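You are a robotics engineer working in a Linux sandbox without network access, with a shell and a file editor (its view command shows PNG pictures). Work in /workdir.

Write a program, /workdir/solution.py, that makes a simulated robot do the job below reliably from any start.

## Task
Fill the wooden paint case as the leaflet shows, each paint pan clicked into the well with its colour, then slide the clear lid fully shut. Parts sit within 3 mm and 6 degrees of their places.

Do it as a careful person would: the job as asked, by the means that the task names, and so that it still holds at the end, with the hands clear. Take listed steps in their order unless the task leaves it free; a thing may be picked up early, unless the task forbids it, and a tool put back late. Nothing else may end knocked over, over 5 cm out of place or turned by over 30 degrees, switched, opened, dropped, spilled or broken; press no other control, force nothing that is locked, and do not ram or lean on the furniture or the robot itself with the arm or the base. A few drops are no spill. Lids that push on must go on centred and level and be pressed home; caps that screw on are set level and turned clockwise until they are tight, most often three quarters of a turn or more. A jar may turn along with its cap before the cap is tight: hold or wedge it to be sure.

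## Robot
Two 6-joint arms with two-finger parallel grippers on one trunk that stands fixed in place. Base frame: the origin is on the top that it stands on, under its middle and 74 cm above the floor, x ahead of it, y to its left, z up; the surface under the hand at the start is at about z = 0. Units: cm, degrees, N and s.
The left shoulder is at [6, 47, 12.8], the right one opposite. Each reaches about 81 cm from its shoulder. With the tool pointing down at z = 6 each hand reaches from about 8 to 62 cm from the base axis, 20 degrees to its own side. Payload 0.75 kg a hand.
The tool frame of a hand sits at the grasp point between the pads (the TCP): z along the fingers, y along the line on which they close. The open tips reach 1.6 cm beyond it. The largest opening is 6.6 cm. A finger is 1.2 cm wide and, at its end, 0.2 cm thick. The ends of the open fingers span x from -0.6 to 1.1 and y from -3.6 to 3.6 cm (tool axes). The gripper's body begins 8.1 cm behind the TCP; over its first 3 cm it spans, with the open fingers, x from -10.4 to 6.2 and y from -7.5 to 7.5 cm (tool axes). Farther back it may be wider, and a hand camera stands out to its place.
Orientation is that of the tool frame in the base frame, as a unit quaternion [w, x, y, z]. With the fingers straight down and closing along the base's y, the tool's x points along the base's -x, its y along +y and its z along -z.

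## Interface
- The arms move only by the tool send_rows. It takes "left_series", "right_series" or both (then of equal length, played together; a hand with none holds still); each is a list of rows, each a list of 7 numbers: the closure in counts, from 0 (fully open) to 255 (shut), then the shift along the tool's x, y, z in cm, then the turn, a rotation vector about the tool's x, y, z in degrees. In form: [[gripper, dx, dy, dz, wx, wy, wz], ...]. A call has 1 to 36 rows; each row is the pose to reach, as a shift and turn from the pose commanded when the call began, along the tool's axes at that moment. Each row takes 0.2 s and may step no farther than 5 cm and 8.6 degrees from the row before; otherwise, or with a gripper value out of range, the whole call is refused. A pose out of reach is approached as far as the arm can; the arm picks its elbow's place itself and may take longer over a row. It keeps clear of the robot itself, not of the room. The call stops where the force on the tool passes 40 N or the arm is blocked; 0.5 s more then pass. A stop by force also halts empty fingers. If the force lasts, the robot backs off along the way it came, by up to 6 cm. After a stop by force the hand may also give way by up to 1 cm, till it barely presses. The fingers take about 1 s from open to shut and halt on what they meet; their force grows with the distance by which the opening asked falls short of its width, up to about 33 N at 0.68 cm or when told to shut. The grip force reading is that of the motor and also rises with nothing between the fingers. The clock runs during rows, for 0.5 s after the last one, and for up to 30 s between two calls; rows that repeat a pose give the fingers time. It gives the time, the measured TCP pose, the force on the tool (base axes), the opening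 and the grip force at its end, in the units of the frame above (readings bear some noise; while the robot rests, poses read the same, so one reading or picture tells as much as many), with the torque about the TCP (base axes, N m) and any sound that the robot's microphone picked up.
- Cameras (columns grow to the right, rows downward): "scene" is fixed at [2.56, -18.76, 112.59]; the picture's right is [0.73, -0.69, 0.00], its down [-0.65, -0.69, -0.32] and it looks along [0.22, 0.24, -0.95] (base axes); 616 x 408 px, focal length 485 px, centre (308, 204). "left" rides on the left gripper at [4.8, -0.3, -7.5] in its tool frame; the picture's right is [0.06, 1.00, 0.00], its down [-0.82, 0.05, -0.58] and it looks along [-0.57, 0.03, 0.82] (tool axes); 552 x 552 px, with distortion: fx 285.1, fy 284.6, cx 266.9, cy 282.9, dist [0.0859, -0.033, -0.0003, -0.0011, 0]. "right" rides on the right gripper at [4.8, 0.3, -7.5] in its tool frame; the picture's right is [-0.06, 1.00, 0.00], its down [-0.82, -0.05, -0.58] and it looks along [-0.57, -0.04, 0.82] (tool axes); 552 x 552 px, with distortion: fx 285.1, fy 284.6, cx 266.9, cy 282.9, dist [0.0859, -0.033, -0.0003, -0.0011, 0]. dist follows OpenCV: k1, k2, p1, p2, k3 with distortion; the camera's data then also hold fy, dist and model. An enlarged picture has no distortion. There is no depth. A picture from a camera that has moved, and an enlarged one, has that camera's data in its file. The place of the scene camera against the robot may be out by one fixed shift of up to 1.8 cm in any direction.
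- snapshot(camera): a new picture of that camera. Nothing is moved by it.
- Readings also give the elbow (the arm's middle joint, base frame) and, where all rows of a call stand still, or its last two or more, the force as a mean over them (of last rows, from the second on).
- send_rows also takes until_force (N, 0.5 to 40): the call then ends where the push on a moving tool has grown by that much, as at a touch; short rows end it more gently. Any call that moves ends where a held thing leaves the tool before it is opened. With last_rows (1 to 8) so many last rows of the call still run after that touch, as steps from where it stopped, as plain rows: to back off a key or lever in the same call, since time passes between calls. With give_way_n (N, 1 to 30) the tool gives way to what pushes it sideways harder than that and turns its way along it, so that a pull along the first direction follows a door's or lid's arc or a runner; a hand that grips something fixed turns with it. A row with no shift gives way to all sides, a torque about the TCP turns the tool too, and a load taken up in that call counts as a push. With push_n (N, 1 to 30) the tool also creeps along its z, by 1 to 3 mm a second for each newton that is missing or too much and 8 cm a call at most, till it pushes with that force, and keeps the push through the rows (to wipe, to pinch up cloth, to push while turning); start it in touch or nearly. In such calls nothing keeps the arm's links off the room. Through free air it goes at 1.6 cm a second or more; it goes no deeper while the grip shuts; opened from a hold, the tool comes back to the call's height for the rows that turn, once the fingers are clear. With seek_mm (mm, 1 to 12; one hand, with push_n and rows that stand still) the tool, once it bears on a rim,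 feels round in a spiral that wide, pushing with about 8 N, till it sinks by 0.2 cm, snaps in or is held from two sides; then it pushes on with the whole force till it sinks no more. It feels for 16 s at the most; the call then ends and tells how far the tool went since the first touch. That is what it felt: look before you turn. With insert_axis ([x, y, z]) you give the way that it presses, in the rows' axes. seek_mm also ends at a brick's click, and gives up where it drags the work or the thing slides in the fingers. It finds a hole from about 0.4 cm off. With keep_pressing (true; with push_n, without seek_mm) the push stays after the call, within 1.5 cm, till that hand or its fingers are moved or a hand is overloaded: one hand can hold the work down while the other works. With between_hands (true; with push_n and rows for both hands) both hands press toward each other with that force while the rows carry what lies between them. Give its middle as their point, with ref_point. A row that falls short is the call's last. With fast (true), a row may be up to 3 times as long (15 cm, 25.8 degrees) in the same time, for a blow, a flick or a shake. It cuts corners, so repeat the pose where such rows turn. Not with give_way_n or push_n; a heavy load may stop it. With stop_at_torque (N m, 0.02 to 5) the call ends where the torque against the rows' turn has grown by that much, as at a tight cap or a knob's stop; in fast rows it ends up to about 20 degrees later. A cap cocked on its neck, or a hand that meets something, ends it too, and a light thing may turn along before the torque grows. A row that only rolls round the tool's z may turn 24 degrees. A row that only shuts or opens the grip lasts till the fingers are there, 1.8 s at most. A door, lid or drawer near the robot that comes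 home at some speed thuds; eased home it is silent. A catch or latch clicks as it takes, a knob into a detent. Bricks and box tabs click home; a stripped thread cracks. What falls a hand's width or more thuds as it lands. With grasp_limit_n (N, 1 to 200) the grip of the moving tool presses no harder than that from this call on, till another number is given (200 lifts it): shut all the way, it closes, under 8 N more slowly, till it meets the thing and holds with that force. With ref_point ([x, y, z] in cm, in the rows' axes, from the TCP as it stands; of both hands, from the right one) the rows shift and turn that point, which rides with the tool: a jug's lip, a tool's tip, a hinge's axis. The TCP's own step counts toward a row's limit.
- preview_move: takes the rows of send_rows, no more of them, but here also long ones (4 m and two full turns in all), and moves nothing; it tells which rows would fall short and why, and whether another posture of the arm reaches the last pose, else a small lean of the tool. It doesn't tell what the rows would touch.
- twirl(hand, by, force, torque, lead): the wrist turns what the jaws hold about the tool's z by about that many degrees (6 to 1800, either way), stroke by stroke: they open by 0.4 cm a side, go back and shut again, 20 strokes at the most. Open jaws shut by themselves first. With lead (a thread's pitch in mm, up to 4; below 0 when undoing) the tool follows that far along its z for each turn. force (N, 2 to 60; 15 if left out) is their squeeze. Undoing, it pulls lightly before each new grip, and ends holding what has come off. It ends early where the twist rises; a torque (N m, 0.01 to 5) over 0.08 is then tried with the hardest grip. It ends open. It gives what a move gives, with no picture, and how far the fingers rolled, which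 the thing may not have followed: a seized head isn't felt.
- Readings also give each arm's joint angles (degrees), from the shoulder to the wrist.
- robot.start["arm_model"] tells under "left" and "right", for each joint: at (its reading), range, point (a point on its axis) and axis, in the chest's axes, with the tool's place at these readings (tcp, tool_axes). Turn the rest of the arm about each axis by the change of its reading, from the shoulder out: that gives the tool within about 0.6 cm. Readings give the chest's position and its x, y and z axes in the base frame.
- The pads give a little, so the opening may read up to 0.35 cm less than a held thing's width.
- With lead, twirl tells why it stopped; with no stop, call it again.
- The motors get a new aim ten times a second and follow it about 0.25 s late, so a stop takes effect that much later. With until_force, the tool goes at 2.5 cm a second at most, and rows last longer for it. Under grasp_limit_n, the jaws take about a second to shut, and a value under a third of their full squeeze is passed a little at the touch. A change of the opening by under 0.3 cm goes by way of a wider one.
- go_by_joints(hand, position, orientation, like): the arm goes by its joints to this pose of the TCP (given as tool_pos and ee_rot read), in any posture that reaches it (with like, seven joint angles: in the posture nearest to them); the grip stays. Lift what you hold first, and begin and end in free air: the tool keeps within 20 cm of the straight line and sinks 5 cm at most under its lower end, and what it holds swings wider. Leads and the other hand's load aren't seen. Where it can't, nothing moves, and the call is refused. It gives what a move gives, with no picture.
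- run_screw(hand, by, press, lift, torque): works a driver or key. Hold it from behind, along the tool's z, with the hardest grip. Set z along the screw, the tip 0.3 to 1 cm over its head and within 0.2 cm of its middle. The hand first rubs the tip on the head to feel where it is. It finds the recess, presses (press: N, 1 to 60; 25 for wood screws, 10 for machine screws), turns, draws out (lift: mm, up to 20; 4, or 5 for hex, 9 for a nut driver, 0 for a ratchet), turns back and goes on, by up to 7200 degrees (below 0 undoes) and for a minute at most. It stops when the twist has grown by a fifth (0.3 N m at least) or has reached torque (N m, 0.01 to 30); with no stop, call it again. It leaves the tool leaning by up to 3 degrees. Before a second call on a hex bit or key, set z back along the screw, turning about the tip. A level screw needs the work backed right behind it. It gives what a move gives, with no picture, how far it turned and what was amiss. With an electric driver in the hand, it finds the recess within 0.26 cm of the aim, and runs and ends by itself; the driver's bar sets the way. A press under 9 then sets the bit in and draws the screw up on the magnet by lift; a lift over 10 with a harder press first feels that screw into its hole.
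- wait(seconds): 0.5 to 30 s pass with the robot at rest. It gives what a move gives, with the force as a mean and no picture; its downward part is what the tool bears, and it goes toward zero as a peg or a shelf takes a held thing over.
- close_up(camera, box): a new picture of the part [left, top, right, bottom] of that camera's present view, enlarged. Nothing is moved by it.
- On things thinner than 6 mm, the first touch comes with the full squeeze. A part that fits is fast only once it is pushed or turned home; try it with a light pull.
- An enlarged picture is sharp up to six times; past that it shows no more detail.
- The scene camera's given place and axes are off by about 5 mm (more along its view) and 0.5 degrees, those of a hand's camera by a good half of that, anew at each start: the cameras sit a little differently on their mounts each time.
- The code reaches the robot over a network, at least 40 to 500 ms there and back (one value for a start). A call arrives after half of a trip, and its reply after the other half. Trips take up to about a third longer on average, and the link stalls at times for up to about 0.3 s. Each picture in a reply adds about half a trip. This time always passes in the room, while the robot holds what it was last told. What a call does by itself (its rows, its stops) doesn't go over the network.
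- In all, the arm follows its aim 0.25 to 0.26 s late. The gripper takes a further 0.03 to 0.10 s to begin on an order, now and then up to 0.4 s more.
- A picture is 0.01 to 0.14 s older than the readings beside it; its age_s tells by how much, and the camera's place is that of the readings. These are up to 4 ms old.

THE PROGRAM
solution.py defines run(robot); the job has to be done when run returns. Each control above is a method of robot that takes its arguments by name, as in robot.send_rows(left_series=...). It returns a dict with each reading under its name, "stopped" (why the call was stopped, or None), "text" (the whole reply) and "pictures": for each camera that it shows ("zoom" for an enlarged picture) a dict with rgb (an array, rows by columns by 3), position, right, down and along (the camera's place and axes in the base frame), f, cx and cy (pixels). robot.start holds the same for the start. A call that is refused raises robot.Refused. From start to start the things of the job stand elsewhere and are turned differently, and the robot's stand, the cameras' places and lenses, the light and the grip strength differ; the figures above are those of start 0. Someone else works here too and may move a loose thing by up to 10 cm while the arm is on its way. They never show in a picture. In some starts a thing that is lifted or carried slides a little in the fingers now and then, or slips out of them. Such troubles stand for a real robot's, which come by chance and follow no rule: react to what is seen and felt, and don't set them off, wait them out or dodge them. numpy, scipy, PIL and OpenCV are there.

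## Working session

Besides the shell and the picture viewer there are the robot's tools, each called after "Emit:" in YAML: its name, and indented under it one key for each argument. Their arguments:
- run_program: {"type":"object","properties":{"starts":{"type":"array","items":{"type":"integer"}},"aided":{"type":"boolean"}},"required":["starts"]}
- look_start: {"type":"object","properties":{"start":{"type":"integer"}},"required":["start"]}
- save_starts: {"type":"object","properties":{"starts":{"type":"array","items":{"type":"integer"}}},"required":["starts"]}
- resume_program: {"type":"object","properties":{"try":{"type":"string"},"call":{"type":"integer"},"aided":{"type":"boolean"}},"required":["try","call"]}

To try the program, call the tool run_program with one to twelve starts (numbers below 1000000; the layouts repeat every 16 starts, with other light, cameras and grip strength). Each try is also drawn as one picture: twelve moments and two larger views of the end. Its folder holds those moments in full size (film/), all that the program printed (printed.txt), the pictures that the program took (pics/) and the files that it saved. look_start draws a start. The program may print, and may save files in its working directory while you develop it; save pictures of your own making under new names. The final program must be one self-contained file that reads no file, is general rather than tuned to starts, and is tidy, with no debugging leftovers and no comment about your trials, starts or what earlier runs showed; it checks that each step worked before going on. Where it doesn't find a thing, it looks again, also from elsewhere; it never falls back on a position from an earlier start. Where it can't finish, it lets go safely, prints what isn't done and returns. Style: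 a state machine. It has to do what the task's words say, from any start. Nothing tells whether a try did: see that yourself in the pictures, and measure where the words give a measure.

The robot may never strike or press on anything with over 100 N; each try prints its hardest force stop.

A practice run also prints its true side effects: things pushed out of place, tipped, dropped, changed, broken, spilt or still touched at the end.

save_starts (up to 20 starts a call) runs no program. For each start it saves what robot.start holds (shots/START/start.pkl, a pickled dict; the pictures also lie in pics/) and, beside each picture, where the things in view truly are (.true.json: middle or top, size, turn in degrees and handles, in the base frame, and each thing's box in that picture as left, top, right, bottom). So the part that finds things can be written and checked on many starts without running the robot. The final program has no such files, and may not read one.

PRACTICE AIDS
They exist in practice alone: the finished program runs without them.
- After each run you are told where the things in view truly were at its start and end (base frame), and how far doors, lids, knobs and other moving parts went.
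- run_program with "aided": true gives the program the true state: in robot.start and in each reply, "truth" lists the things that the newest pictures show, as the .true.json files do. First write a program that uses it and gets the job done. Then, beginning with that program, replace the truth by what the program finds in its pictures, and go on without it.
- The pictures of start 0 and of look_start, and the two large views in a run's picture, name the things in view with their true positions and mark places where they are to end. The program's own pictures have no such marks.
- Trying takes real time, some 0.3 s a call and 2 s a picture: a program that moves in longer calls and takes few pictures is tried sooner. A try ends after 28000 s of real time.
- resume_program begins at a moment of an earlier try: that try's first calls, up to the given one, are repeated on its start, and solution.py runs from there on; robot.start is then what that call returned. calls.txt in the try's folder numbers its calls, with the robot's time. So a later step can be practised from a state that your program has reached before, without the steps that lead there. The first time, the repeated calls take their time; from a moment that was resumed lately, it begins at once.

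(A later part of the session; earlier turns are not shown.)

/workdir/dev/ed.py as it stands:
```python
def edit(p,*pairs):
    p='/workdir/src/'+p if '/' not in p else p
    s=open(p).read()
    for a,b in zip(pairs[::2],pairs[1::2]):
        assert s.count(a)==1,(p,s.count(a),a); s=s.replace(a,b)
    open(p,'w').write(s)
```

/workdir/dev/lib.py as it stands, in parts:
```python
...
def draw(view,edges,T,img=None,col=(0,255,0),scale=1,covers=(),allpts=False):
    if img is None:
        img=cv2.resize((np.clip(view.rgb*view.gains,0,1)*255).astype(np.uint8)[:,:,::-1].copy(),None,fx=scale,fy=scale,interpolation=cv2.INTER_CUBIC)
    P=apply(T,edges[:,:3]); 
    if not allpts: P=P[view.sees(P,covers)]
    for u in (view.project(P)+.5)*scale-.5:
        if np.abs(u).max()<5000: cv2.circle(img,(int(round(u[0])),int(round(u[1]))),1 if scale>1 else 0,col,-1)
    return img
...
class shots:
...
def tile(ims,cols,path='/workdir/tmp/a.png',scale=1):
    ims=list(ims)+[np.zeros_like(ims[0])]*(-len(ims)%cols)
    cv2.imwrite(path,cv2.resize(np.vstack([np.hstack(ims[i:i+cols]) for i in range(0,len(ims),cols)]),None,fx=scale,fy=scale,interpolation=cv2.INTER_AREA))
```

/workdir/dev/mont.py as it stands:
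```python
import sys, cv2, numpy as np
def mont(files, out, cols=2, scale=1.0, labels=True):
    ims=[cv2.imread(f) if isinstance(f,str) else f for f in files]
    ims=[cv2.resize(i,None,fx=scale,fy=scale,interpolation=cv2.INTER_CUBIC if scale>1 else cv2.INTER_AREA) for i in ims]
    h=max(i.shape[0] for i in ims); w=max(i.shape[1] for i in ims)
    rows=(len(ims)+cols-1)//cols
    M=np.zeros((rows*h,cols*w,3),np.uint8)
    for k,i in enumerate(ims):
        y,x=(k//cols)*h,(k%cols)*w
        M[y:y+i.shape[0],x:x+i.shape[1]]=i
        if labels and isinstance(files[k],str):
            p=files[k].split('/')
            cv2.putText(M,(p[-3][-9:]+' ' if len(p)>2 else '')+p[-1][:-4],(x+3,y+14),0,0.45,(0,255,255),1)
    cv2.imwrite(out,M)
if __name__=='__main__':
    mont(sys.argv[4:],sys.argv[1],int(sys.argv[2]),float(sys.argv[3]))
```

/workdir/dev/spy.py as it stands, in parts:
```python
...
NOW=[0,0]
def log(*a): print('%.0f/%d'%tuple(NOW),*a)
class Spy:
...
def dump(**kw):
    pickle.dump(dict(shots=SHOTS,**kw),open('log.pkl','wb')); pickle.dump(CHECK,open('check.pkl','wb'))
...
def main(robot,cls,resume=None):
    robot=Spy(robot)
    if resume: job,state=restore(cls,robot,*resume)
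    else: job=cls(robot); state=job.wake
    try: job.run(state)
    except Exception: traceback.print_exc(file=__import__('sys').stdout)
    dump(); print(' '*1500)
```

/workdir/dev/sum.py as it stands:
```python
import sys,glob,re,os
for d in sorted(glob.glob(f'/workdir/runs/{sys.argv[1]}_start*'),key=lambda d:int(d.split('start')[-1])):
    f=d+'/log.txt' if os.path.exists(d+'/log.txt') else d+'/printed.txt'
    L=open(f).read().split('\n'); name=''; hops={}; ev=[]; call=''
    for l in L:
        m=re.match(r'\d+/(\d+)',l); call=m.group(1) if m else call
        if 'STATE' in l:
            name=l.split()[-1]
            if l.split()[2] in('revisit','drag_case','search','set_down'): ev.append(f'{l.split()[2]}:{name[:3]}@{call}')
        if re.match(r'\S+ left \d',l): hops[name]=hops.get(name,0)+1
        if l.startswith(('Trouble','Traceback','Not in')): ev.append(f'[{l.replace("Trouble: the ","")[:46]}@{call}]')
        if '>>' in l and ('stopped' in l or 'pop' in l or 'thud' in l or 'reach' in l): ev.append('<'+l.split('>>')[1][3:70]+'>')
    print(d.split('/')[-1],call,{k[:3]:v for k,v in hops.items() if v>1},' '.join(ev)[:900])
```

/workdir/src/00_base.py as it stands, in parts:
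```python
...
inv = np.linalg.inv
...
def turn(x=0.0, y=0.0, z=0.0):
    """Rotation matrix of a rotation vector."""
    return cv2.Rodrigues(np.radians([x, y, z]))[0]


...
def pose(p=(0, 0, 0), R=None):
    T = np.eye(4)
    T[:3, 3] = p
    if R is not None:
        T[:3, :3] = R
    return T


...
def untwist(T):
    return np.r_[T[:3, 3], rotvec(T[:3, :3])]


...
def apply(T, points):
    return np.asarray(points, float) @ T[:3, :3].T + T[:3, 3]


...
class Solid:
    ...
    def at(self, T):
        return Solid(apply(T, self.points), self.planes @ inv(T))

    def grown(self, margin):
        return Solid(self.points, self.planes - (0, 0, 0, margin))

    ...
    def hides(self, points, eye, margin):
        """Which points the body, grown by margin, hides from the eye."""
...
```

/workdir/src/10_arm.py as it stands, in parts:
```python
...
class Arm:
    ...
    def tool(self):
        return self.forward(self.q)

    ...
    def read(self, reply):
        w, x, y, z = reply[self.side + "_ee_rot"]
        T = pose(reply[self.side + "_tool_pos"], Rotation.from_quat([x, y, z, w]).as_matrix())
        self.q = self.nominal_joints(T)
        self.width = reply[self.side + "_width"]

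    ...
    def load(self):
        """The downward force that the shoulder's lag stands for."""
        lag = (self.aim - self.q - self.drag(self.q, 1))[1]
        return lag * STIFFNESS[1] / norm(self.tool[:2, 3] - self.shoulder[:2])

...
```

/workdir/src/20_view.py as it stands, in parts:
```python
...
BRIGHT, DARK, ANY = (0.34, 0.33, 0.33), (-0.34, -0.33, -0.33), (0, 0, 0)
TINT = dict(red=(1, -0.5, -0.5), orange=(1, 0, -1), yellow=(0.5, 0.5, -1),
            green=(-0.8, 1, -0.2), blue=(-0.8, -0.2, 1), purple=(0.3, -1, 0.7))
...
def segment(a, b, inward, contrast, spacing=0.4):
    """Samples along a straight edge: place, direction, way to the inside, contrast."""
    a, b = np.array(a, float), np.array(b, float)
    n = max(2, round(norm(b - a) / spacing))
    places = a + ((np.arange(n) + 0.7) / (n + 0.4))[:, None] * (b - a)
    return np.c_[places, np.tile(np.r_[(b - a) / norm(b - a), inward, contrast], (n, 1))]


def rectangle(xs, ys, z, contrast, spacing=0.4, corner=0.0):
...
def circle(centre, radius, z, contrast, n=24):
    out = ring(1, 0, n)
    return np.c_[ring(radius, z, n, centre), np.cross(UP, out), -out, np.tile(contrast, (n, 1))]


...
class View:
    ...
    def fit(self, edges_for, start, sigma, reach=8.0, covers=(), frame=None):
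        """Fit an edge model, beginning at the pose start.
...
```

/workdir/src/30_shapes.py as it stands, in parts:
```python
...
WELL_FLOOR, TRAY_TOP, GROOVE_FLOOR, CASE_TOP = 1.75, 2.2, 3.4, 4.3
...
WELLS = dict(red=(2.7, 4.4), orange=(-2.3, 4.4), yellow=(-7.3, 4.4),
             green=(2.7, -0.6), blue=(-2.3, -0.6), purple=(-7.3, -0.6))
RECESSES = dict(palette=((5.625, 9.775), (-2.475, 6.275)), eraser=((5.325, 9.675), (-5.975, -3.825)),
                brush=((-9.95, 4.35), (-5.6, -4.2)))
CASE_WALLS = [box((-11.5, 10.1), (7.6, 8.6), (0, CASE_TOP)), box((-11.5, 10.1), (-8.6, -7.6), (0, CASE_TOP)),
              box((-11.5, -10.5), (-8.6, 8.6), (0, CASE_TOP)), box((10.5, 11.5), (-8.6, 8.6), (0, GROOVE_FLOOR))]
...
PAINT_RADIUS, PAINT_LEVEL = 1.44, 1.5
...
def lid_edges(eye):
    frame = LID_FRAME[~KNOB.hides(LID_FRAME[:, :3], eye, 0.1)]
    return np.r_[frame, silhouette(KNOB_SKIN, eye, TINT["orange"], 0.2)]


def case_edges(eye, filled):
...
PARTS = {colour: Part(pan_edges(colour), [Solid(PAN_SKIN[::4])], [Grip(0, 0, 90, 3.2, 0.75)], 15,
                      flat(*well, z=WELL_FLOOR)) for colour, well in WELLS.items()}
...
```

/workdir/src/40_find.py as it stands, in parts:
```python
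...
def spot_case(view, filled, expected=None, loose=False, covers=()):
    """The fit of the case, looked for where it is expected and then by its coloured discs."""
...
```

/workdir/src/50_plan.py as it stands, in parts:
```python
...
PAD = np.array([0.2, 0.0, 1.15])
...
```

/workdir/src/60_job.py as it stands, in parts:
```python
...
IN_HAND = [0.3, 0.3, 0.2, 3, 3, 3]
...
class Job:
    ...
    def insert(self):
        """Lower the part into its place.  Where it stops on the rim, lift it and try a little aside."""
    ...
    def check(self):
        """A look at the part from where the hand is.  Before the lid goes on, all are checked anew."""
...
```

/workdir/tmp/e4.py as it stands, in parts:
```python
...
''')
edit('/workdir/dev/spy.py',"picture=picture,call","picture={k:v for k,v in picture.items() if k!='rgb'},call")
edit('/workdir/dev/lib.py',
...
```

```bash
cd /workdir && python3 - <<'E'
import sys; sys.path.insert(0,'dev')
from ed import edit
edit('/workdir/dev/spy.py',"def log(*a): print('%.0f/%d'%tuple(NOW),*a)",
"""_print=print
LOGF=[]
def _log(*a):
    if not LOGF: LOGF.append(open('log.txt','w'))
    _print(*a,file=LOGF[0],flush=True)
def log(*a): _log('%.0f/%d'%tuple(NOW),*a)
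def print(*a,**k): _log(*a); _print(*a)""",
"traceback.print_exc(file=__import__('sys').stdout)","print(traceback.format_exc())",
"dump(); print(' '*1500)","dump()")
E
cat > dev/sh.sh <<'E'
show () 
{ 
    f=/workdir/runs/$1/log.txt; [ -f $f ] || f=/workdir/runs/$1/printed.txt
    awk -v a="$2" -v b="$3" '{split($1,t,"/"); if(t[2]!="") c=t[2]+0; if(c>=a&&c<=b) print}' $f | cut -c1-200
}
E
. dev/sh.sh; python3 dev/sum.py 018; show 018_start3 545 590 | grep -v '   lower\|   line'; echo; show 018_start1 55 80 | grep -v '   lower\|   line'
```

```text
018_start1 449 {} [fingers did not close on the red.@69] [red is no longer where it was seen.@76] search:red@80 drag_case:era@310 drag_case:lid@375 drag_case:lid@392 drag_case:lid@406
018_start3 621 {'bru': 21} [brush does not go down into its place.@395] [brush does not go down into its place.@501] set_down:bru@505 [lid is not in the fingers as it was.@561] [lid is not in the fingers as it was.@568] set_down:lid@572
018_start6 319 {'era': 2} [right hand cannot reach where it has to go.@303] [right hand cannot reach where it has to go.@303] [right hand cannot reach where it has to go.@305] [right hand cannot reach where it has to go.@307] [right hand cannot reach where it has to go.@309] [right hand cannot reach where it has to go.@311] [right hand cannot reach where it has to go.@313] [right hand cannot reach where it has to go.@315] [right hand cannot reach where it has to go.@317] [Not in place: brush, lid.@319]
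018_start8 405 {'era': 4} [lid has slipped out of the fingers.@361] <stopped (right hand): the held thing left the tool; the commanded p> search:lid@367
018_start9 396 {'era': 4} 
018_start10 363 {} 
018_start12 380 {} drag_case:bru@302
018_start13 435 {'era': 2} set_down:pal@250 drag_case:lid@361 drag_case:lid@376 drag_case:lid@391
018_start14 802 {'era': 31} set_down:red@72 set_down:gre@181 [eraser does not go down into its place.@402] [eraser does not go down into its place.@546] set_down:era@550 [eraser does not go down into its place.@694] drag_case:lid@760
018_start15 380 {'era': 2, 'bru': 2} set_down:era@260
677/545 STATE check brush
681/548 case (array([-0.04, -0.01, -0.04,  0.2 , -0.06,  0.03]), np.float64(0.95), 261)
681/549    truth brush [-0.03 -0.1   2.5 ] yaw 0.0 tilt 36 [1.7, 3.4] case [31.4, 3.3, 2.2] -92.0 0
681/549 seated brush [-0.02 -0.01 -0.   -0.    0.03  0.12] 0.99 134 rise 0.0
681/549 STATE choose brush
681/549 STATE inspect brush
685/551 case (array([-0.1 , -0.02, -0.01,  0.21,  0.08, -0.02]), np.float64(0.97), 429)
685/551 seated yellow [ 0.02 -0.02 -0.   -0.02 -0.02  0.  ] 1.0 39 rise 0.0
685/551 seated green [ 0.   -0.01 -0.   -0.01 -0.01  0.  ] 1.0 48 rise 0.0
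685/551 seated palette [-0.06 -0.06 -0.   -0.   -0.01  0.29] 0.98 189 rise 0.0
685/551 seated brush [-0.05 -0.01 -0.01 -0.01 -0.02  0.06] 0.95 128 rise 0.0
685/551 seated red [-0.   -0.02 -0.   -0.03 -0.01  0.  ] 1.0 48 rise 0.0
685/551 seated eraser [ 0.   -0.   -0.    0.    0.    0.04] 1.0 41 rise -0.07
685/551 seated purple [ 0.03 -0.01 -0.   -0.02 -0.03  0.  ] 1.0 48 rise 0.0
685/551 seated orange [ 0.02 -0.02 -0.   -0.02 -0.01  0.  ] 1.0 48 rise 0.0
685/551 seated blue [ 0.01 -0.01 -0.   -0.01 -0.02  0.  ] 1.0 48 rise 0.0
685/551 STATE choose brush
685/551 STATE approach lid
685/551 plan lid right 0.61 [ 27.28 -28.81   2.15] pitch 0 width 1.6 3.6 spot False
692/553 STATE grasp lid
692/554 part [-0.19  0.05 -0.01  0.01 -0.07  0.19] 0.82 122
698/559 grasped [ 0.11  0.02  0.01 -0.4   0.2  -0.03] 1.56
700/560 STATE carry_lid lid
700/561 held [ 0.01 -0.24 -0.56 -4.46 -2.72  1.09] 0.55 52
Trouble: the lid is not in the fingers as it was.
700/561 STATE recover lid
705/565 STATE regain_case lid
712/567 case (array([ 0.08, -0.03,  0.02,  0.07,  0.03,  0.21]), np.float64(1.0), 117)
712/567 STATE carry_lid lid
712/568 held [-0.02 -0.25 -0.17  0.68 -3.51  1.74] 0.27 28
Trouble: the lid is not in the fingers as it was.
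712/568 STATE recover lid
717/572 STATE put_aside lid
717/572 STATE set_down lid
720/574 held [-0.11 -0.19 -0.18 -3.99  0.28  1.47] 0.51 45
730/581    truth lid [ 23.14 -10.78   1.1 ] yaw 91.0 tilt 0 [0.0, 2.1] case [31.4, 3.3, 2.2] -92.0 0
730/581 STATE choose lid
730/581 STATE approach lid
730/581 plan lid right 1.38 [ 29.94 -19.46   2.22] pitch -12 width 1.6 3.6 spot False
731/582 STATE grasp lid
731/583 part [ 0.01  0.33 -0.03 -0.19 -0.25 -0.33] 0.88 199
738/588 grasped [ 0.05 -0.01  0.01 -0.39  0.47 -0.04] 1.51
740/589 STATE carry_lid lid
740/590 held [ 0.08  0.01 -0.39  0.49 -2.02 -0.13] 0.72 58

105/62 misses [4. 3. 2. 2. 2. 2. 3. 3. 1. 1. 1. 2. 2. 2. 2. 1. 3. 4. 1. 2. 0. 1.]
105/62 case [36.64 -0.59  0.    0.    0.   -4.61] [ 0.81 -0.38 -0.07 -1.86 -0.37 -2.53  0.12 -0.09  0.14  0.5   0.13  0.05 -0.02  0.2  -0.36  0.17 -0.06  0.15] [-0.88 -0.17 -0.17  3.36 -1.28  2.12  0.
105/62 STATE survey case
105/62 leaflet [ 61.18   2.65   0.    -0.    -0.   -91.81] carton [ 64.76 -45.32   0.     0.     0.    -1.5 ]
105/62 red 7 [25.73 14.62 46.94]
105/62 orange 3 [31.63 26.6  72.83]
105/62 yellow 5 [34.43 20.12 46.03]
105/62 green 7 [16.4  17.92 72.18]
105/62 blue 6 [11.42  0.91 23.06]
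105/62 purple 3 [ 42.12  37.46 168.36]
105/62 palette 1 [ 11.87 -22.78  45.05]
105/62 eraser 5 [ 19.2   -9.09 164.  ]
105/62 brush 4 [ 18.17   6.81 -94.53]
105/62 lid 1 [  35.49  -30.86 -136.83]
105/62 STATE choose case
105/62 STATE approach red
105/62 plan red left 0.8 [25.84 14.45  2.35] pitch 0 width 3.2 5.2 spot False
135/64 STATE grasp red
135/65 part [ 0.11 -0.05 -0.07 -0.    0.03  0.  ] 1.0 48
141/69 grasped [ 0.05 -0.1   0.06 -0.05  0.11 -0.05] 0.01
Trouble: the fingers did not close on the red.
141/69 STATE recover red
148/74 STATE choose red
148/74 STATE approach red
148/74 plan red left 1.18 [25.71 14.66  2.5 ] pitch 12 width 3.2 5.2 spot False
150/75 STATE grasp red
150/76 part [-0.  0.  0.  0.  0.  0.] 0.0 0
Trouble: the red is no longer where it was seen.
150/76 STATE recover red
155/80 STATE choose red
155/80 STATE search red
```

```bash
cd /workdir && cat dev/lib.py; ls runs/018_start3 | head -20
```

```text
import sys,glob,pickle,time
exec(''.join(open(f).read() for f in sorted(glob.glob('/workdir/src/*.py'))))
np.set_printoptions(suppress=True,linewidth=220,precision=2)
sys.path.insert(0,'/workdir/dev')
from mont import mont
class FakeRobot:
    def __init__(s,start): s.start=start
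def draw(view,edges,T,img=None,col=(0,255,0),scale=1,covers=(),allpts=False):
    if img is None:
        img=cv2.resize((np.clip(view.rgb*view.gains,0,1)*255).astype(np.uint8)[:,:,::-1].copy(),None,fx=scale,fy=scale,interpolation=cv2.INTER_CUBIC)
    P=apply(T,edges[:,:3]); 
    if not allpts: P=P[view.sees(P,covers)]
    for u in (view.project(P)+.5)*scale-.5:
        if np.abs(u).max()<5000: cv2.circle(img,(int(round(u[0])),int(round(u[1]))),1 if scale>1 else 0,col,-1)
    return img
def mkview(a,q,w,p):
    a.q=q; a.width=w; return View(a,p)
def table_balance(pics):
    r=[]
    for p in pics:
        px=p['rgb'][:240:3,::3].reshape(-1,3).astype(float); v=px.max(1); s=1-px.min(1)/np.maximum(v,1)
        k=(v>110)&(v<250)&(s<.38); r.append(px[k]/px[k][:,1:2])
    m=np.median(np.concatenate(r),0); return TABLE_TINT/m
def allviews():
    D=pickle.load(open('/workdir/tmp/D.pkl','rb'))
    for st,d in D.items():
        L=d['L']; arms={s:Arm(FakeRobot(L['start']),s) for s in('left','right')}
        for s,a in arms.items(): a.cal=d['cal'][s]; a.balance=table_balance([x[4] for x in L['shots'] if x[0]==s and x[1]=='survey'])
        tr={n:flat(*(np.array(t['centre'][:2])+d['shift']),t['yaw']) for n,t in L['truth'].items()}
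        for s,tag,q,w,p in L['shots']: yield st,tag,mkview(arms[s],q,w,p),tr
def rect(v,T,z,xr,yr,res=40,grid=True):
    xs=np.arange(xr[0],xr[1],1/res); ys=np.arange(yr[1],yr[0],-1/res); X,Y=np.meshgrid(xs,ys)
    uv=v.project(apply(T,np.c_[X.ravel(),Y.ravel(),np.full(X.size,z)])).astype(np.float32)
    im=(np.clip(cv2.remap(v.rgb*v.gains,uv[:,0].reshape(X.shape),uv[:,1].reshape(X.shape),cv2.INTER_CUBIC),0,1)*255).astype(np.uint8)[:,:,::-1].copy()
    if grid:
        for x in range(int(np.ceil(xr[0])),int(xr[1])+1):
            cv2.putText(im,str(x),(int((x-xr[0])*res)-6,12),0,.4,(0,0,255),1)
            for y in range(int(np.ceil(yr[0])),int(yr[1])+1): cv2.circle(im,(int((x-xr[0])*res),int((yr[1]-y)*res)),1,(0,0,255),-1)
        for y in range(int(np.ceil(yr[0])),int(yr[1])+1): cv2.putText(im,str(y),(0,int((yr[1]-y)*res)+4),0,.4,(0,0,255),1)
    return im

LONG=dict(palette='mixing palette',brush='paint brush',eraser='eraser',lid='clear sliding lid',case='wooden paint case',leaflet='leaflet',carton='taped stock carton',**{c:c+' paint pan' for c in PAINT})
def picfile(run,k):
    calls=[int(l.split()[0]) for l in open(f'/workdir/runs/{run}/calls.txt') if 'snapshot' in l]
    files=sorted((f for f in glob.glob(f'/workdir/runs/{run}/pics/*.png') if '/000_' not in f),key=lambda f:int(f.split('/')[-1].split('_')[0]))
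    return files[calls.index(k)-len(calls)]
class shots:
    def __init__(s,run):
        s.run=run; s.d={x['call']:x for x in pickle.load(open(f'/workdir/runs/{run}/log.pkl','rb'))['shots']}; s.st=pickle.load(open('/workdir/shots/4/start.pkl','rb'))
    def __iter__(s): return iter(s.d)
    def __getitem__(s,k):
        x=s.d[k]; a=Arm(FakeRobot(s.st),x['side']); a.cal=x['cal']; a.balance=x['balance']; a.mount=x['mount']; a.shoulder=x['shoulder']; a.last_view=None
        p=dict(x['picture'])
        if 'rgb' not in p: p['rgb']=cv2.imread(picfile(s.run,k))[:,:,::-1].copy()
        return mkview(a,x['q'],x['width'],p)
def log(*a): pass
def tile(ims,cols,path='/workdir/tmp/a.png',scale=1):
    ims=list(ims)+[np.zeros_like(ims[0])]*(-len(ims)%cols)
    cv2.imwrite(path,cv2.resize(np.vstack([np.hstack(ims[i:i+cols]) for i in range(0,len(ims),cols)]),None,fx=scale,fy=scale,interpolation=cv2.INTER_AREA))
calls.txt
check.pkl
film
film.png
log.pkl
pics
printed.txt
solution.py
```

```bash
cd /workdir && cat > tmp/v1.py <<'E'
exec(open('/workdir/dev/lib.py').read())
S=shots('018_start3'); C=pickle.load(open('runs/018_start3/check.pkl','rb'))
ims=[]
for call,cp in ((554,None),(561,560),(568,567),(590,589)):
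    v=S[call]
    if cp:
        hold=C[cp]['job']['hold']; T=v.tool@hold
        f=v.fit(lid_edges,T,IN_HAND,12)
        im=draw(v,lid_edges(apply(inv(T),v.eye)),T,col=(0,0,255))
        im=draw(v,lid_edges(apply(inv(f.pose),v.eye)),f.pose,img=im)
        print(call,f.score,f.count)
    else: im=draw(v,lid_edges(np.array([0,0,9.]))[:1],np.eye(4))
    ims.append(im)
tile(ims,2)
E
python3 tmp/v1.py
```

```text
561 0.5473684210526316 52
568 0.27450980392156865 28
590 0.725 58
```

View /workdir/tmp/a.png

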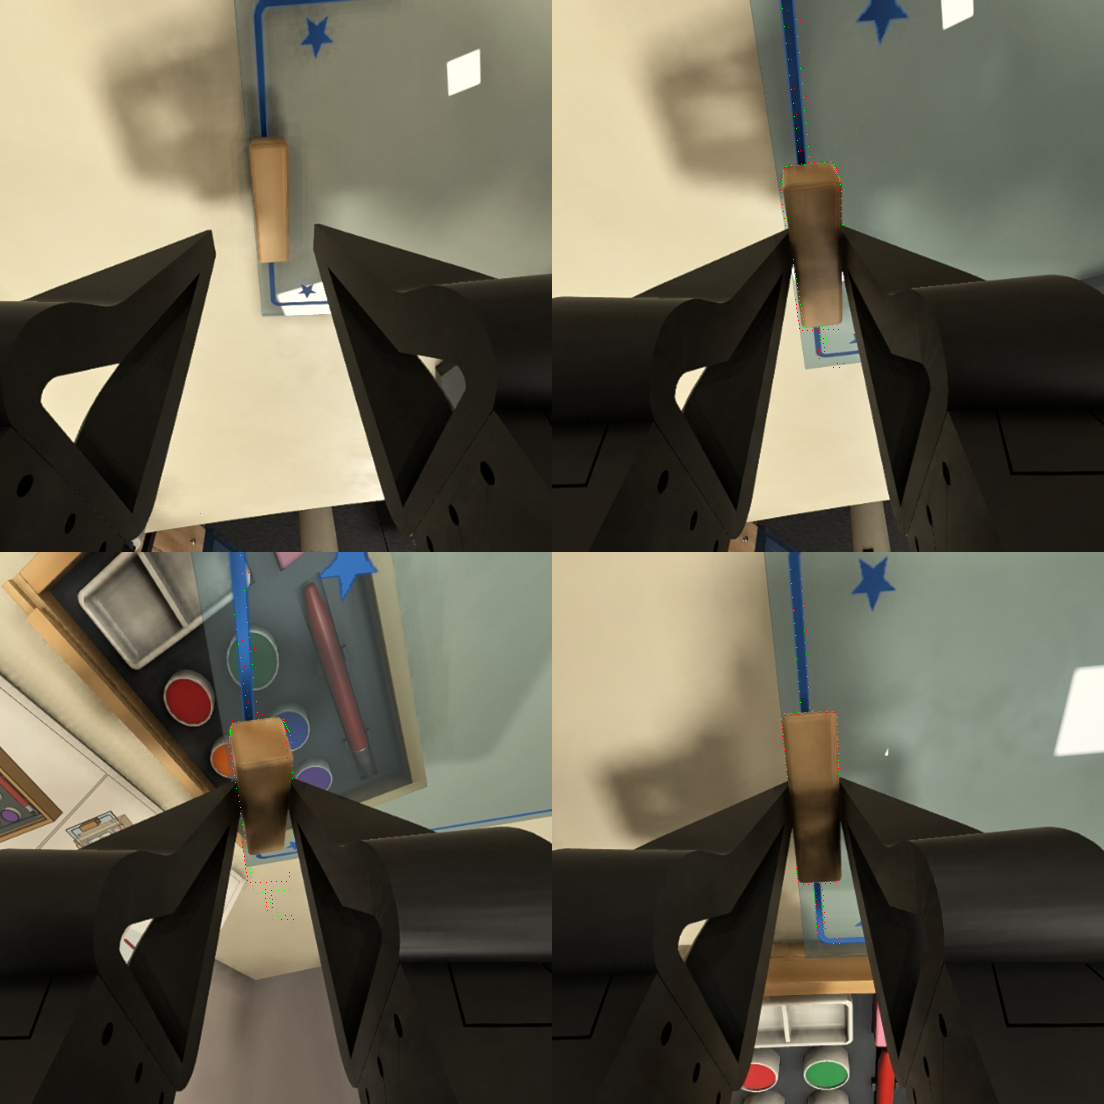

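```bash
cd /workdir && cat > tmp/v1.py <<'E'
exec(open('/workdir/dev/lib.py').read())
S=shots('018_start3'); C=pickle.load(open('runs/018_start3/check.pkl','rb'))
ims=[]
for call,cp in ((561,560),(568,567),(574,572),(590,589)):
    v=S[call]
    hold=C[cp]['job']['hold']; best=None
    for a in (0,-8,8,-16,16,-24,24,-32,32,-40,40):
        T=v.tool@pose(PAD,turn(y=a))@pose(-PAD)@hold
        f=v.fit(lid_edges,T,IN_HAND,12,frame=v.tool@pose(PAD))
        print(call,a,round(f.score,2),f.count,untwist(pose(-PAD)@inv(v.tool)@f.pose@inv(hold)@pose(PAD)))
        if best is None or f.score>best.score: best=f
    ims.append(draw(v,lid_edges(apply(inv(best.pose),v.eye)),best.pose))
tile(ims,2)
E
python3 tmp/v1.py;  . dev/sh.sh; show 018_start14 245 400 | grep -v '   lower\|   line' | cut -c1-130
```

```text
561 0 0.83 81 [-0.06 -0.03  0.13  6.73  3.88  0.05]
561 -8 0.69 66 [-0.11 -0.04  0.34  7.65 -1.59  0.17]
561 8 0.83 81 [-0.06 -0.03  0.13  6.65  3.97  0.05]
561 -16 0.68 65 [-0.11 -0.04  0.36  7.73 -1.85  0.18]
561 16 0.82 80 [-0.06 -0.03  0.11  6.6   4.16  0.04]
561 -24 0.39 60 [ -0.2   -0.1    0.73   7.62 -16.95  -0.86]
561 24 0.7 56 [ 0.1  -0.01 -0.4   5.6  13.29 -0.08]
561 -32 0.25 40 [ -0.24  -0.11   0.79   7.13 -19.48  -0.99]
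561 32 0.57 52 [ 0.08 -0.02 -0.04  8.83 17.88 -0.16]
561 -40 0.18 30 [ -0.15   0.05   0.01   3.86 -39.6   -4.26]
561 40 0.25 19 [ 0.13 -0.06  0.15  6.83 39.29  0.57]
568 0 0.41 42 [-0.11  0.03 -0.14  6.31  2.1  -0.77]
568 -8 0.39 41 [-0.09  0.04 -0.13  4.98 -6.94 -1.53]
568 8 0.47 46 [-0.11 -0.01 -0.01  7.04  9.48 -0.22]
568 -16 0.43 46 [ -0.09   0.05   0.01   3.37 -11.58  -2.12]
568 16 0.55 53 [-0.08 -0.03  0.18  7.16 16.85  0.13]
568 -24 0.25 33 [ -0.19   0.07  -0.07   2.68 -22.77  -3.37]
568 24 0.63 57 [ 0.04 -0.08  0.4   7.89 26.3   0.49]
568 -32 0.17 26 [ -0.24   0.09  -0.06   1.53 -30.2   -4.49]
568 32 0.62 56 [ 0.07 -0.09  0.32  8.5  26.92  0.54]
568 -40 0.13 21 [ -0.24   0.09  -0.04   0.86 -38.79  -5.49]
568 40 0.43 33 [ 0.   -0.09 -0.17  2.81 37.15  1.47]
574 0 0.5 45 [-0.14  0.09  0.26  0.71  3.78 -1.3 ]
574 -8 0.36 36 [-0.06  0.11  0.02  0.9  -7.21 -2.05]
574 8 0.46 41 [-0.12  0.1   0.19  0.07  4.33 -1.32]
574 -16 0.4 40 [ -0.06   0.07   0.05   2.57 -10.73  -1.6 ]
574 16 0.69 57 [-0.12  0.    0.67  1.54 17.35  0.49]
574 -24 0.28 36 [ -0.03   0.02  -0.62   1.94 -24.05   0.  ]
574 24 0.65 53 [-0.06  0.03  0.5   0.32 19.77  0.33]
574 -32 0.24 33 [ -0.06   0.02  -0.58   2.2  -26.6   -0.04]
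574 32 0.53 37 [-0.26  0.01  0.23  0.31 28.91  1.14]
574 -40 0.22 33 [ -0.07   0.04  -0.62   2.8  -37.47  -0.2 ]
574 40 0.44 29 [-0.31  0.03  0.03  0.73 33.12  1.07]
590 0 0.9 72 [-0.01 -0.03  0.1   3.   -1.    0.71]
590 -8 0.45 59 [-0.1  -0.03  0.24  2.85 -7.82  0.55]
590 8 0.9 73 [ 0.   -0.03  0.08  2.82 -0.75  0.7 ]
590 -16 0.36 54 [ -0.15  -0.07   0.34   2.77 -13.55  -0.02]
590 16 0.76 69 [ 0.01 -0.05 -0.12  0.63  8.35  0.62]
590 -24 0.34 51 [ -0.15  -0.07   0.32   2.4  -19.42  -0.47]
590 24 0.6 52 [ 0.01 -0.02 -0.36  1.59 16.05  1.12]
590 -32 0.3 48 [ -0.15  -0.01   0.32   6.12 -20.01   1.03]
590 32 0.55 47 [-0.05  0.02  0.18  5.25 26.46  1.27]
590 -40 0.23 36 [  0.09  -0.03  -0.19   2.79 -36.96  -1.2 ]
590 40 0.52 44 [-0.04  0.02  0.11  5.74 26.84  1.46]
400/246 left 0 0.11659053819610943 [ 0.03 -0.02  0.12  0.48  0.37  0.09]
401/247 STATE press blue
407/251 pressed [-0.12  0.19 -0.21  0.67  0.45 -0.03] 2.8876210977374246 []
408/252 pressed [-0.15  0.22 -0.25  1.    0.52 -0.12] 8.400816228348104 []
410/253 pressed [-0.19  0.23 -0.3   1.1   0.46 -0.2 ] 15.003873652051979 []
411/254    >> ['heard: snap']
411/254 pressed [-0.19  0.24 -0.36  1.16  0.55 -0.21] 19.249067108198567 ['heard: snap']
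412/255 STATE check blue
416/258 case (array([-0.26,  0.01,  0.01, -0.1 ,  0.02,  0.14]), np.float64(0.9), 428)
416/259    truth blue [-0.04 -0.02  2.5 ] yaw -3.0 tilt 0 [1.7, 3.2] case [37.1, -5.7, 2.2] -75.0 0
416/259 seated blue [-0.02 -0.01  0.   -0.   -0.01 -0.  ] 1.0 48 rise 0.0
416/259 STATE choose blue
416/259 STATE approach purple
416/259 plan purple left 0.68 [13.41 -7.97  2.35] pitch 0 width 3.2 5.2 spot False
419/260 STATE grasp purple
419/261 part [ 0.09  0.02  0.09  0.   -0.04 -0.  ] 1.0 48
426/266 grasped [ 0.04  0.1  -0.03  0.47  0.1  -0.31] 3.03
428/267 STATE carry purple
431/269 held [-0.04 -0.01  0.24 -0.52  0.34  0.  ] 1.0 40
431/269 case (array([-0.01, -0.03, -0.02, -0.15,  0.08, -0.06]), np.float64(0.88), 320)
431/269 STATE insert purple
433/271 held [-0.04 -0.02  0.06 -0.58  0.5   0.  ] 1.0 42
433/271 case (array([ 0.08, -0.04,  0.04, -0.07, -0.03, -0.05]), np.float64(0.87), 257)
442/280 left 0 0.09142871855078116 [-0.02 -0.    0.09  0.88  0.45 -0.03]
444/281 STATE press purple
449/285    >> ['heard: snap']
449/285 pressed [-0.05  0.04 -0.13  0.18  0.17 -0.06] 3.4038739474801125 ['heard: snap']
450/286 pressed [-0.06  0.03 -0.14  0.18  0.17 -0.06] 9.833624333206844 ['heard: snap']
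452/287 STATE check purple
455/290 case (array([-0.07, -0.01, -0.02, -0.13,  0.13,  0.  ]), np.float64(0.9), 519)
455/291    truth purple [-0.04 -0.13  2.5 ] yaw -5.0 tilt 0 [1.7, 3.2] case [37.1, -5.7, 2.2] -75.0 0
455/291 seated purple [-0.01  0.01  0.01  0.01 -0.02 -0.  ] 1.0 48 rise 0.0
455/291 STATE choose purple
455/291 STATE approach palette
455/291 plan palette right 0.41 [ 23.39 -36.49   2.2 ] pitch 0 width 0.3 2.3 spot False
464/293 STATE grasp palette
464/294 part [-0.02  0.05  0.02  0.01 -0.12 -0.23] 0.9 148
471/299 grasped [ 0.05  0.08  0.02 -0.36  0.56  0.29] 0.14
473/300 STATE carry palette
476/302 held [ 0.05 -0.01  0.07  0.32 -1.82  0.04] 0.88 82
476/302 case (array([ 0.04,  0.05,  0.06,  0.03, -0.05,  0.11]), np.float64(0.81), 118)
476/302 STATE insert palette
478/304 held [ 0.   -0.    0.    0.08 -0.07 -0.  ] 0.9 84
478/304 case (array([-0.01,  0.07,  0.05, -0.01, -0.05, -0.01]), np.float64(0.81), 78)
486/311 left 0 0.03159627560506406 [ 0.02  0.07  0.03 -0.17  0.22  0.1 ]
487/312 STATE check palette
491/315 case (array([ 0.02, -0.03,  0.  ,  0.07, -0.04, -0.06]), np.float64(0.89), 487)
491/316    truth palette [-0.12  0.11  2.5 ] yaw 0.0 tilt 0 [1.7, 3.2] case [37.1, -5.7, 2.2] -75.0 0
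491/316 seated palette [-0.04  0.07 -0.01 -0.03  0.01 -0.01] 0.96 172 rise -0.01
491/316 STATE choose palette
491/316 STATE approach eraser
491/316 plan eraser right 1.9 [ 16.93 -24.61   2.3 ] pitch 0 width 2.0 4.0 spot False
497/317 STATE grasp eraser
497/318 part [-0.15  0.33 -0.07 -0.    0.01  1.94] 1.0 73
503/322 grasped [0.03 0.12 0.08 0.05 0.02 0.09] 1.85
505/323 STATE carry eraser
511/325 held [-0.07 -0.    0.01 -0.06  1.05  0.12] 1.0 44
511/325 case (array([ 0.02, -0.01, -0.04,  0.06, -0.14,  0.03]), np.float64(0.89), 159)
511/325 STATE insert eraser
513/327 held [-0.01  0.    0.01  0.29  0.4  -0.13] 1.0 43
513/327 case (array([ 0.13,  0.02,  0.  ,  0.05,  0.04, -0.02]), np.float64(0.74), 123)
520/333 left 0 0.46697913128647395 [ 0.14  0.15  0.47 -1.06  0.53  0.09]
521/335 held [-0.01 -0.01  0.01 -0.14  0.74 -0.14] 1.0 43
521/335 case (array([ 0.04, -0.03,  0.03,  0.02,  0.19,  0.03]), np.float64(0.75), 123)
526/340 left 1 0.304693191603294 [ 0.06  0.15  0.3  -0.64  0.58  0.07]
527/342 held [-0.1  -0.01  0.02 -0.45  4.88  0.01] 1.0 44
527/342 case (array([ 0.08,  0.05,  0.03, -0.03,  0.21,  0.04]), np.float64(0.73), 123)
538/352 left 2 0.4717957961205834 [ 0.09 -0.02  0.47 -0.24  0.01 -0.18]
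539/354 held [-0.03  0.    0.03  0.23  0.93 -0.02] 1.0 43
539/354 case (array([ 0.1 , -0.  , -0.  , -0.01,  0.13, -0.1 ]), np.float64(0.65), 106)
544/359 left 3 0.5210413812005821 [ 0.07  0.04  0.52 -0.74  0.73 -0.23]
545/361 held [-0.01  0.    0.    0.11  0.46 -0.03] 1.0 43
545/361 case (array([ 0.05,  0.  ,  0.06, -0.05,  0.21,  0.15]), np.float64(0.65), 104)
550/365 left 4 0.45761297780596477 [ 0.1   0.07  0.46 -0.51  0.3  -0.04]
551/367 held [-0.01  0.   -0.01 -0.07  0.57  0.09] 1.0 43
551/367 case (array([-0.01, -0.  ,  0.07, -0.04,  0.33, -0.12]), np.float64(0.64), 105)
557/373 left 5 0.4847165338404178 [ 0.07  0.02  0.48 -0.15  0.29 -0.34]
558/375 held [-0.02  0.    0.02 -0.06  0.52  0.1 ] 1.0 43
558/375 case (array([ 0.06,  0.01,  0.04, -0.01,  0.28,  0.1 ]), np.float64(0.63), 101)
563/379 left 6 0.454460455745509 [-0.03  0.13  0.45 -0.85  0.9  -0.01]
564/381 held [-0.03 -0.01  0.01 -0.36  1.41 -0.08] 1.0 43
564/381 case (array([-0.01, -0.04,  0.07, -0.05,  0.31,  0.07]), np.float64(0.66), 106)
570/387 left 7 0.4390438955255491 [ 0.1   0.11  0.44 -0.51  0.54 -0.09]
572/389 held [-0.02 -0.    0.    0.13  0.93 -0.14] 1.0 43
572/389 case (array([ 0.09,  0.02,  0.07, -0.03,  0.28, -0.11]), np.float64(0.68), 110)
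576/393 left 8 0.45324320963146736 [ 0.05  0.15  0.45 -0.37  0.5  -0.14]
577/395 held [-0.02  0.    0.01 -0.08  0.93  0.16] 1.0 43
577/395 case (array([-0.01,  0.02,  0.07, -0.07,  0.31, -0.13]), np.float64(0.63), 101)
```

```bash
cd /workdir && cat > tmp/v2.py <<'E'
exec(open('/workdir/dev/lib.py').read())
S=shots('018_start14'); C=pickle.load(open('runs/018_start14/check.pkl','rb'))
def thawsolid(o): return o
ims=[]
for call,cp in ((325,323),(327,325)):
    v=S[call]; c=C[cp]; hold=c['job']['hold']; filled=c['scene']['filled']; case=c['scene']['case']
    covers=[s.at(v.tool@hold) for s in PARTS['eraser'].solids]
    f=spot_case(v,filled,case,covers=covers)
    print(call,f.score,f.count,untwist(inv(case)@f.pose),np.sqrt(np.diag(inv(f.weight+1e-6*np.eye(6)))))
    parts=[solid.at(case@PARTS[n].seat).grown(-0.25) for n in filled for solid in PARTS[n].solids]
    ims.append(draw(v,case_edges(apply(inv(f.pose),v.eye),filled),f.pose,scale=2,covers=covers+parts))
tile(ims,2,scale=0.85)
E
python3 tmp/v2.py
```

```text
325 0.8977272727272727 158 [ 0.02 -0.01 -0.04  0.05 -0.15  0.03] [0.02 0.02 0.04 0.39 0.19 0.06]
327 0.7365269461077845 123 [ 0.13  0.02  0.    0.05  0.04 -0.02] [0.01 0.02 0.04 0.39 0.17 0.08]
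```

View /workdir/tmp/a.png

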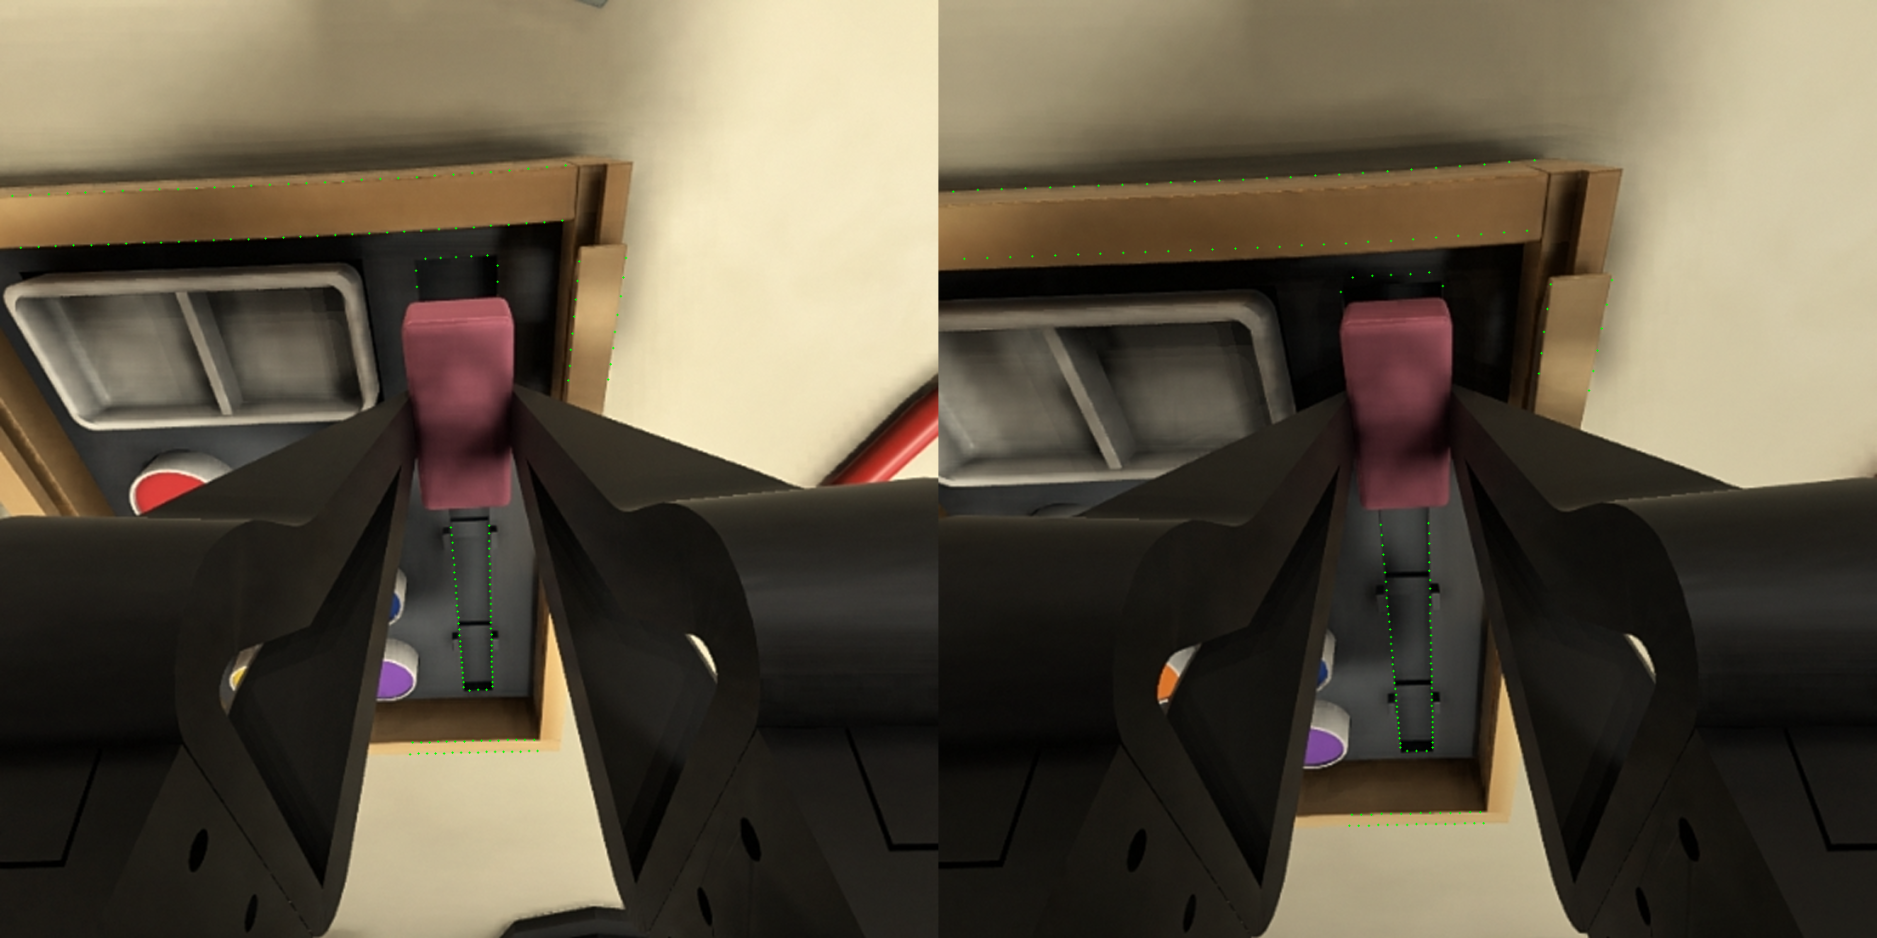

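```bash
cd /workdir && cat > dev/t_fitcase.py <<'E'
exec(open('/workdir/dev/lib.py').read())
old_edges=case_edges
def new_edges(eye, filled):
    sunk = []
    for colour, well in WELLS.items():
        if colour in filled:
            sunk.append(circle(well, PAINT_RADIUS, WELL_FLOOR + PAINT_LEVEL, DARK, 32))
        else:
            sunk += [circle(well, 0.9, WELL_FLOOR, TINT[colour]), circle(well, 1.66, TRAY_TOP, DARK)]
    sunk += [rectangle(*sides, TRAY_TOP, DARK) for name, sides in RECESSES.items() if name not in filled]
    sunk = np.concatenate(sunk)
    for wall in CASE_WALLS:
        sunk = sunk[~wall.hides(sunk[:, :3], eye, 0.1)]
    rim=[]
    for s,top,w in ((-1,CASE_TOP,8.6),(1,GROOVE_FLOOR,7.6)):
        z=top if s*eye[0]<11.5 else 0
        rim+=[segment((s*11.5,-w,z),(s*11.5,w,z),(-s,0,0),ANY),segment((s*10.5,-7.6,top),(s*10.5,7.6,top),(s,0,0),BRIGHT)]
    for s in (1, -1):
        z=CASE_TOP if s*eye[1]<8.6 else 0
        rim += [segment((-11.5, s * 8.6, z), (10.1, s * 8.6, z), (0, -s, 0), ANY),
                segment((-10.5, s * 7.6, CASE_TOP), (10.1, s * 7.6, CASE_TOP), (0, s, 0), BRIGHT)]
    return np.concatenate([sunk, *rim])
rows=[]
for run in sorted(os.listdir('runs')) if (os:=__import__('os')) else 0:
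    if not run.startswith(('017','018')): continue
    S=shots(run); C=pickle.load(open(f'runs/{run}/check.pkl','rb')); seen=set()
    for cp,c in C.items():
        name=c['job']['name']
        if c['state']!='insert' or name in seen: continue
        seen.add(name)
        hold=c['job']['hold']; filled=c['scene']['filled']; case=c['scene']['case']
        low=min(k for k in S if k>cp); out=[]
        for case_edges in (old_edges,new_edges):
            fs=[]
            for k in (cp,low):
                v=S[k]; fs.append(spot_case(v,filled,case,covers=[s.at(v.tool@hold) for s in PARTS[name].solids]))
            if all(fs):
                d=untwist(inv(fs[0].pose@PARTS[name].seat)@fs[1].pose@PARTS[name].seat)
                out+=[fs[0].score,fs[1].score,d[0],d[1]]
            else: out+=[0,0,9,9]
        rows.append(out)
        if abs(out[1]-out[5])>.05 or abs(out[0]-out[4])>.05 or max(map(abs,out[6:]))>.1 or out[5]<.78: print(run,cp,name,np.array(out))
R=np.array(rows); print(R.mean(0),R.std(0))
E
python3 dev/t_fitcase.py; python3 -c "
import json,glob
f=glob.glob('/workdir/shots/4/pics/*scene.true.json')[0]
for t in json.load(open(f)): 
    if 'brush' in str(t): print(t)
"
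```

```text
017_start2 133 orange [ 0.86  0.85 -0.03 -0.02  0.92  0.92 -0.03 -0.03]
017_start2 256 purple [ 0.91  0.77 -0.04 -0.06  0.91  0.77 -0.04 -0.06]
017_start2 301 palette [ 0.79  0.86  0.1  -0.03  0.87  0.93  0.1  -0.02]
017_start2 366 eraser [ 0.9   0.8   0.02 -0.03  0.91  0.87 -0.03 -0.07]
017_start2 422 brush [ 0.88  0.78 -0.02 -0.18  0.88  0.78 -0.02 -0.18]
017_start5 101 orange [0.98 0.95 0.1  0.   0.98 0.95 0.1  0.  ]
017_start5 135 yellow [0.86 0.92 0.06 0.03 0.93 0.95 0.06 0.03]
017_start5 222 purple [ 0.86  0.91  0.06 -0.    0.92  0.9   0.05 -0.  ]
017_start5 251 palette [0.82 0.75 0.02 0.04 0.94 0.89 0.02 0.04]
017_start5 275 eraser [0.88 0.89 0.01 0.02 0.93 0.9  0.03 0.03]
018_start1 327 eraser [ 0.76  0.75  0.02 -0.    0.76  0.75  0.02 -0.  ]
018_start10 223 purple [0.86 0.93 0.01 0.02 0.93 0.9  0.01 0.03]
018_start10 256 palette [0.82 0.76 0.02 0.   0.84 0.9  0.01 0.01]
018_start10 279 eraser [ 0.86  0.82 -0.02 -0.    0.95  0.85 -0.01 -0.  ]
018_start10 304 brush [0.89 0.72 0.02 0.05 0.89 0.72 0.02 0.05]
018_start12 249 palette [ 0.87  0.74 -0.03 -0.    0.87  0.84 -0.03 -0.  ]
018_start12 320 brush [0 0 9 9 0 0 9 9]
018_start13 339 brush [ 0.77  0.72  0.04 -0.08  0.77  0.72  0.04 -0.08]
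018_start14 232 blue [0.85 0.82 0.25 0.01 0.85 0.82 0.25 0.01]
018_start14 302 palette [ 0.8   0.81 -0.01  0.07  0.94  0.91 -0.02  0.07]
018_start14 325 eraser [ 0.89  0.74  0.13  0.02  0.92  0.9  -0.04  0.02]
018_start14 734 brush [0 0 9 9 0 0 9 9]
018_start15 126 yellow [ 0.93  0.89 -0.    0.06  0.92  0.95  0.01  0.06]
018_start15 242 palette [ 0.9   0.78 -0.02  0.04  0.81  0.83 -0.03  0.05]
018_start15 315 brush [0 0 9 9 0 0 9 9]
018_start3 213 purple [0.86 0.92 0.07 0.05 0.95 0.89 0.07 0.04]
018_start3 244 palette [ 0.88  0.78 -0.01  0.02  0.81  0.86 -0.01  0.03]
018_start3 274 eraser [ 0.88  0.86 -0.02  0.03  0.89  0.78  0.01  0.05]
018_start3 296 brush [0 0 9 9 0 0 9 9]
018_start6 133 yellow [0.87 0.93 0.02 0.12 0.93 0.96 0.02 0.13]
018_start6 240 palette [ 0.89  0.71 -0.06  0.03  0.94  0.84 -0.06  0.03]
018_start6 294 brush [ 0.8   0.73 -0.11  0.05  0.8   0.73 -0.11  0.05]
018_start8 247 palette [0.7  0.66 0.01 0.04 0.88 0.84 0.   0.04]
018_start8 334 brush [0 0 9 9 0 0 9 9]
018_start9 258 palette [ 0.82  0.62 -0.04  0.    0.79  0.73 -0.05  0.01]
018_start9 282 eraser [ 0.8   0.74 -0.08  0.01  0.83  0.74 -0.08  0.01]
018_start9 341 brush [0 0 9 9 0 0 9 9]
[0.85 0.83 0.52 0.51 0.87 0.84 0.51 0.51] [0.21 0.21 2.06 2.06 0.22 0.21 2.06 2.06]
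```

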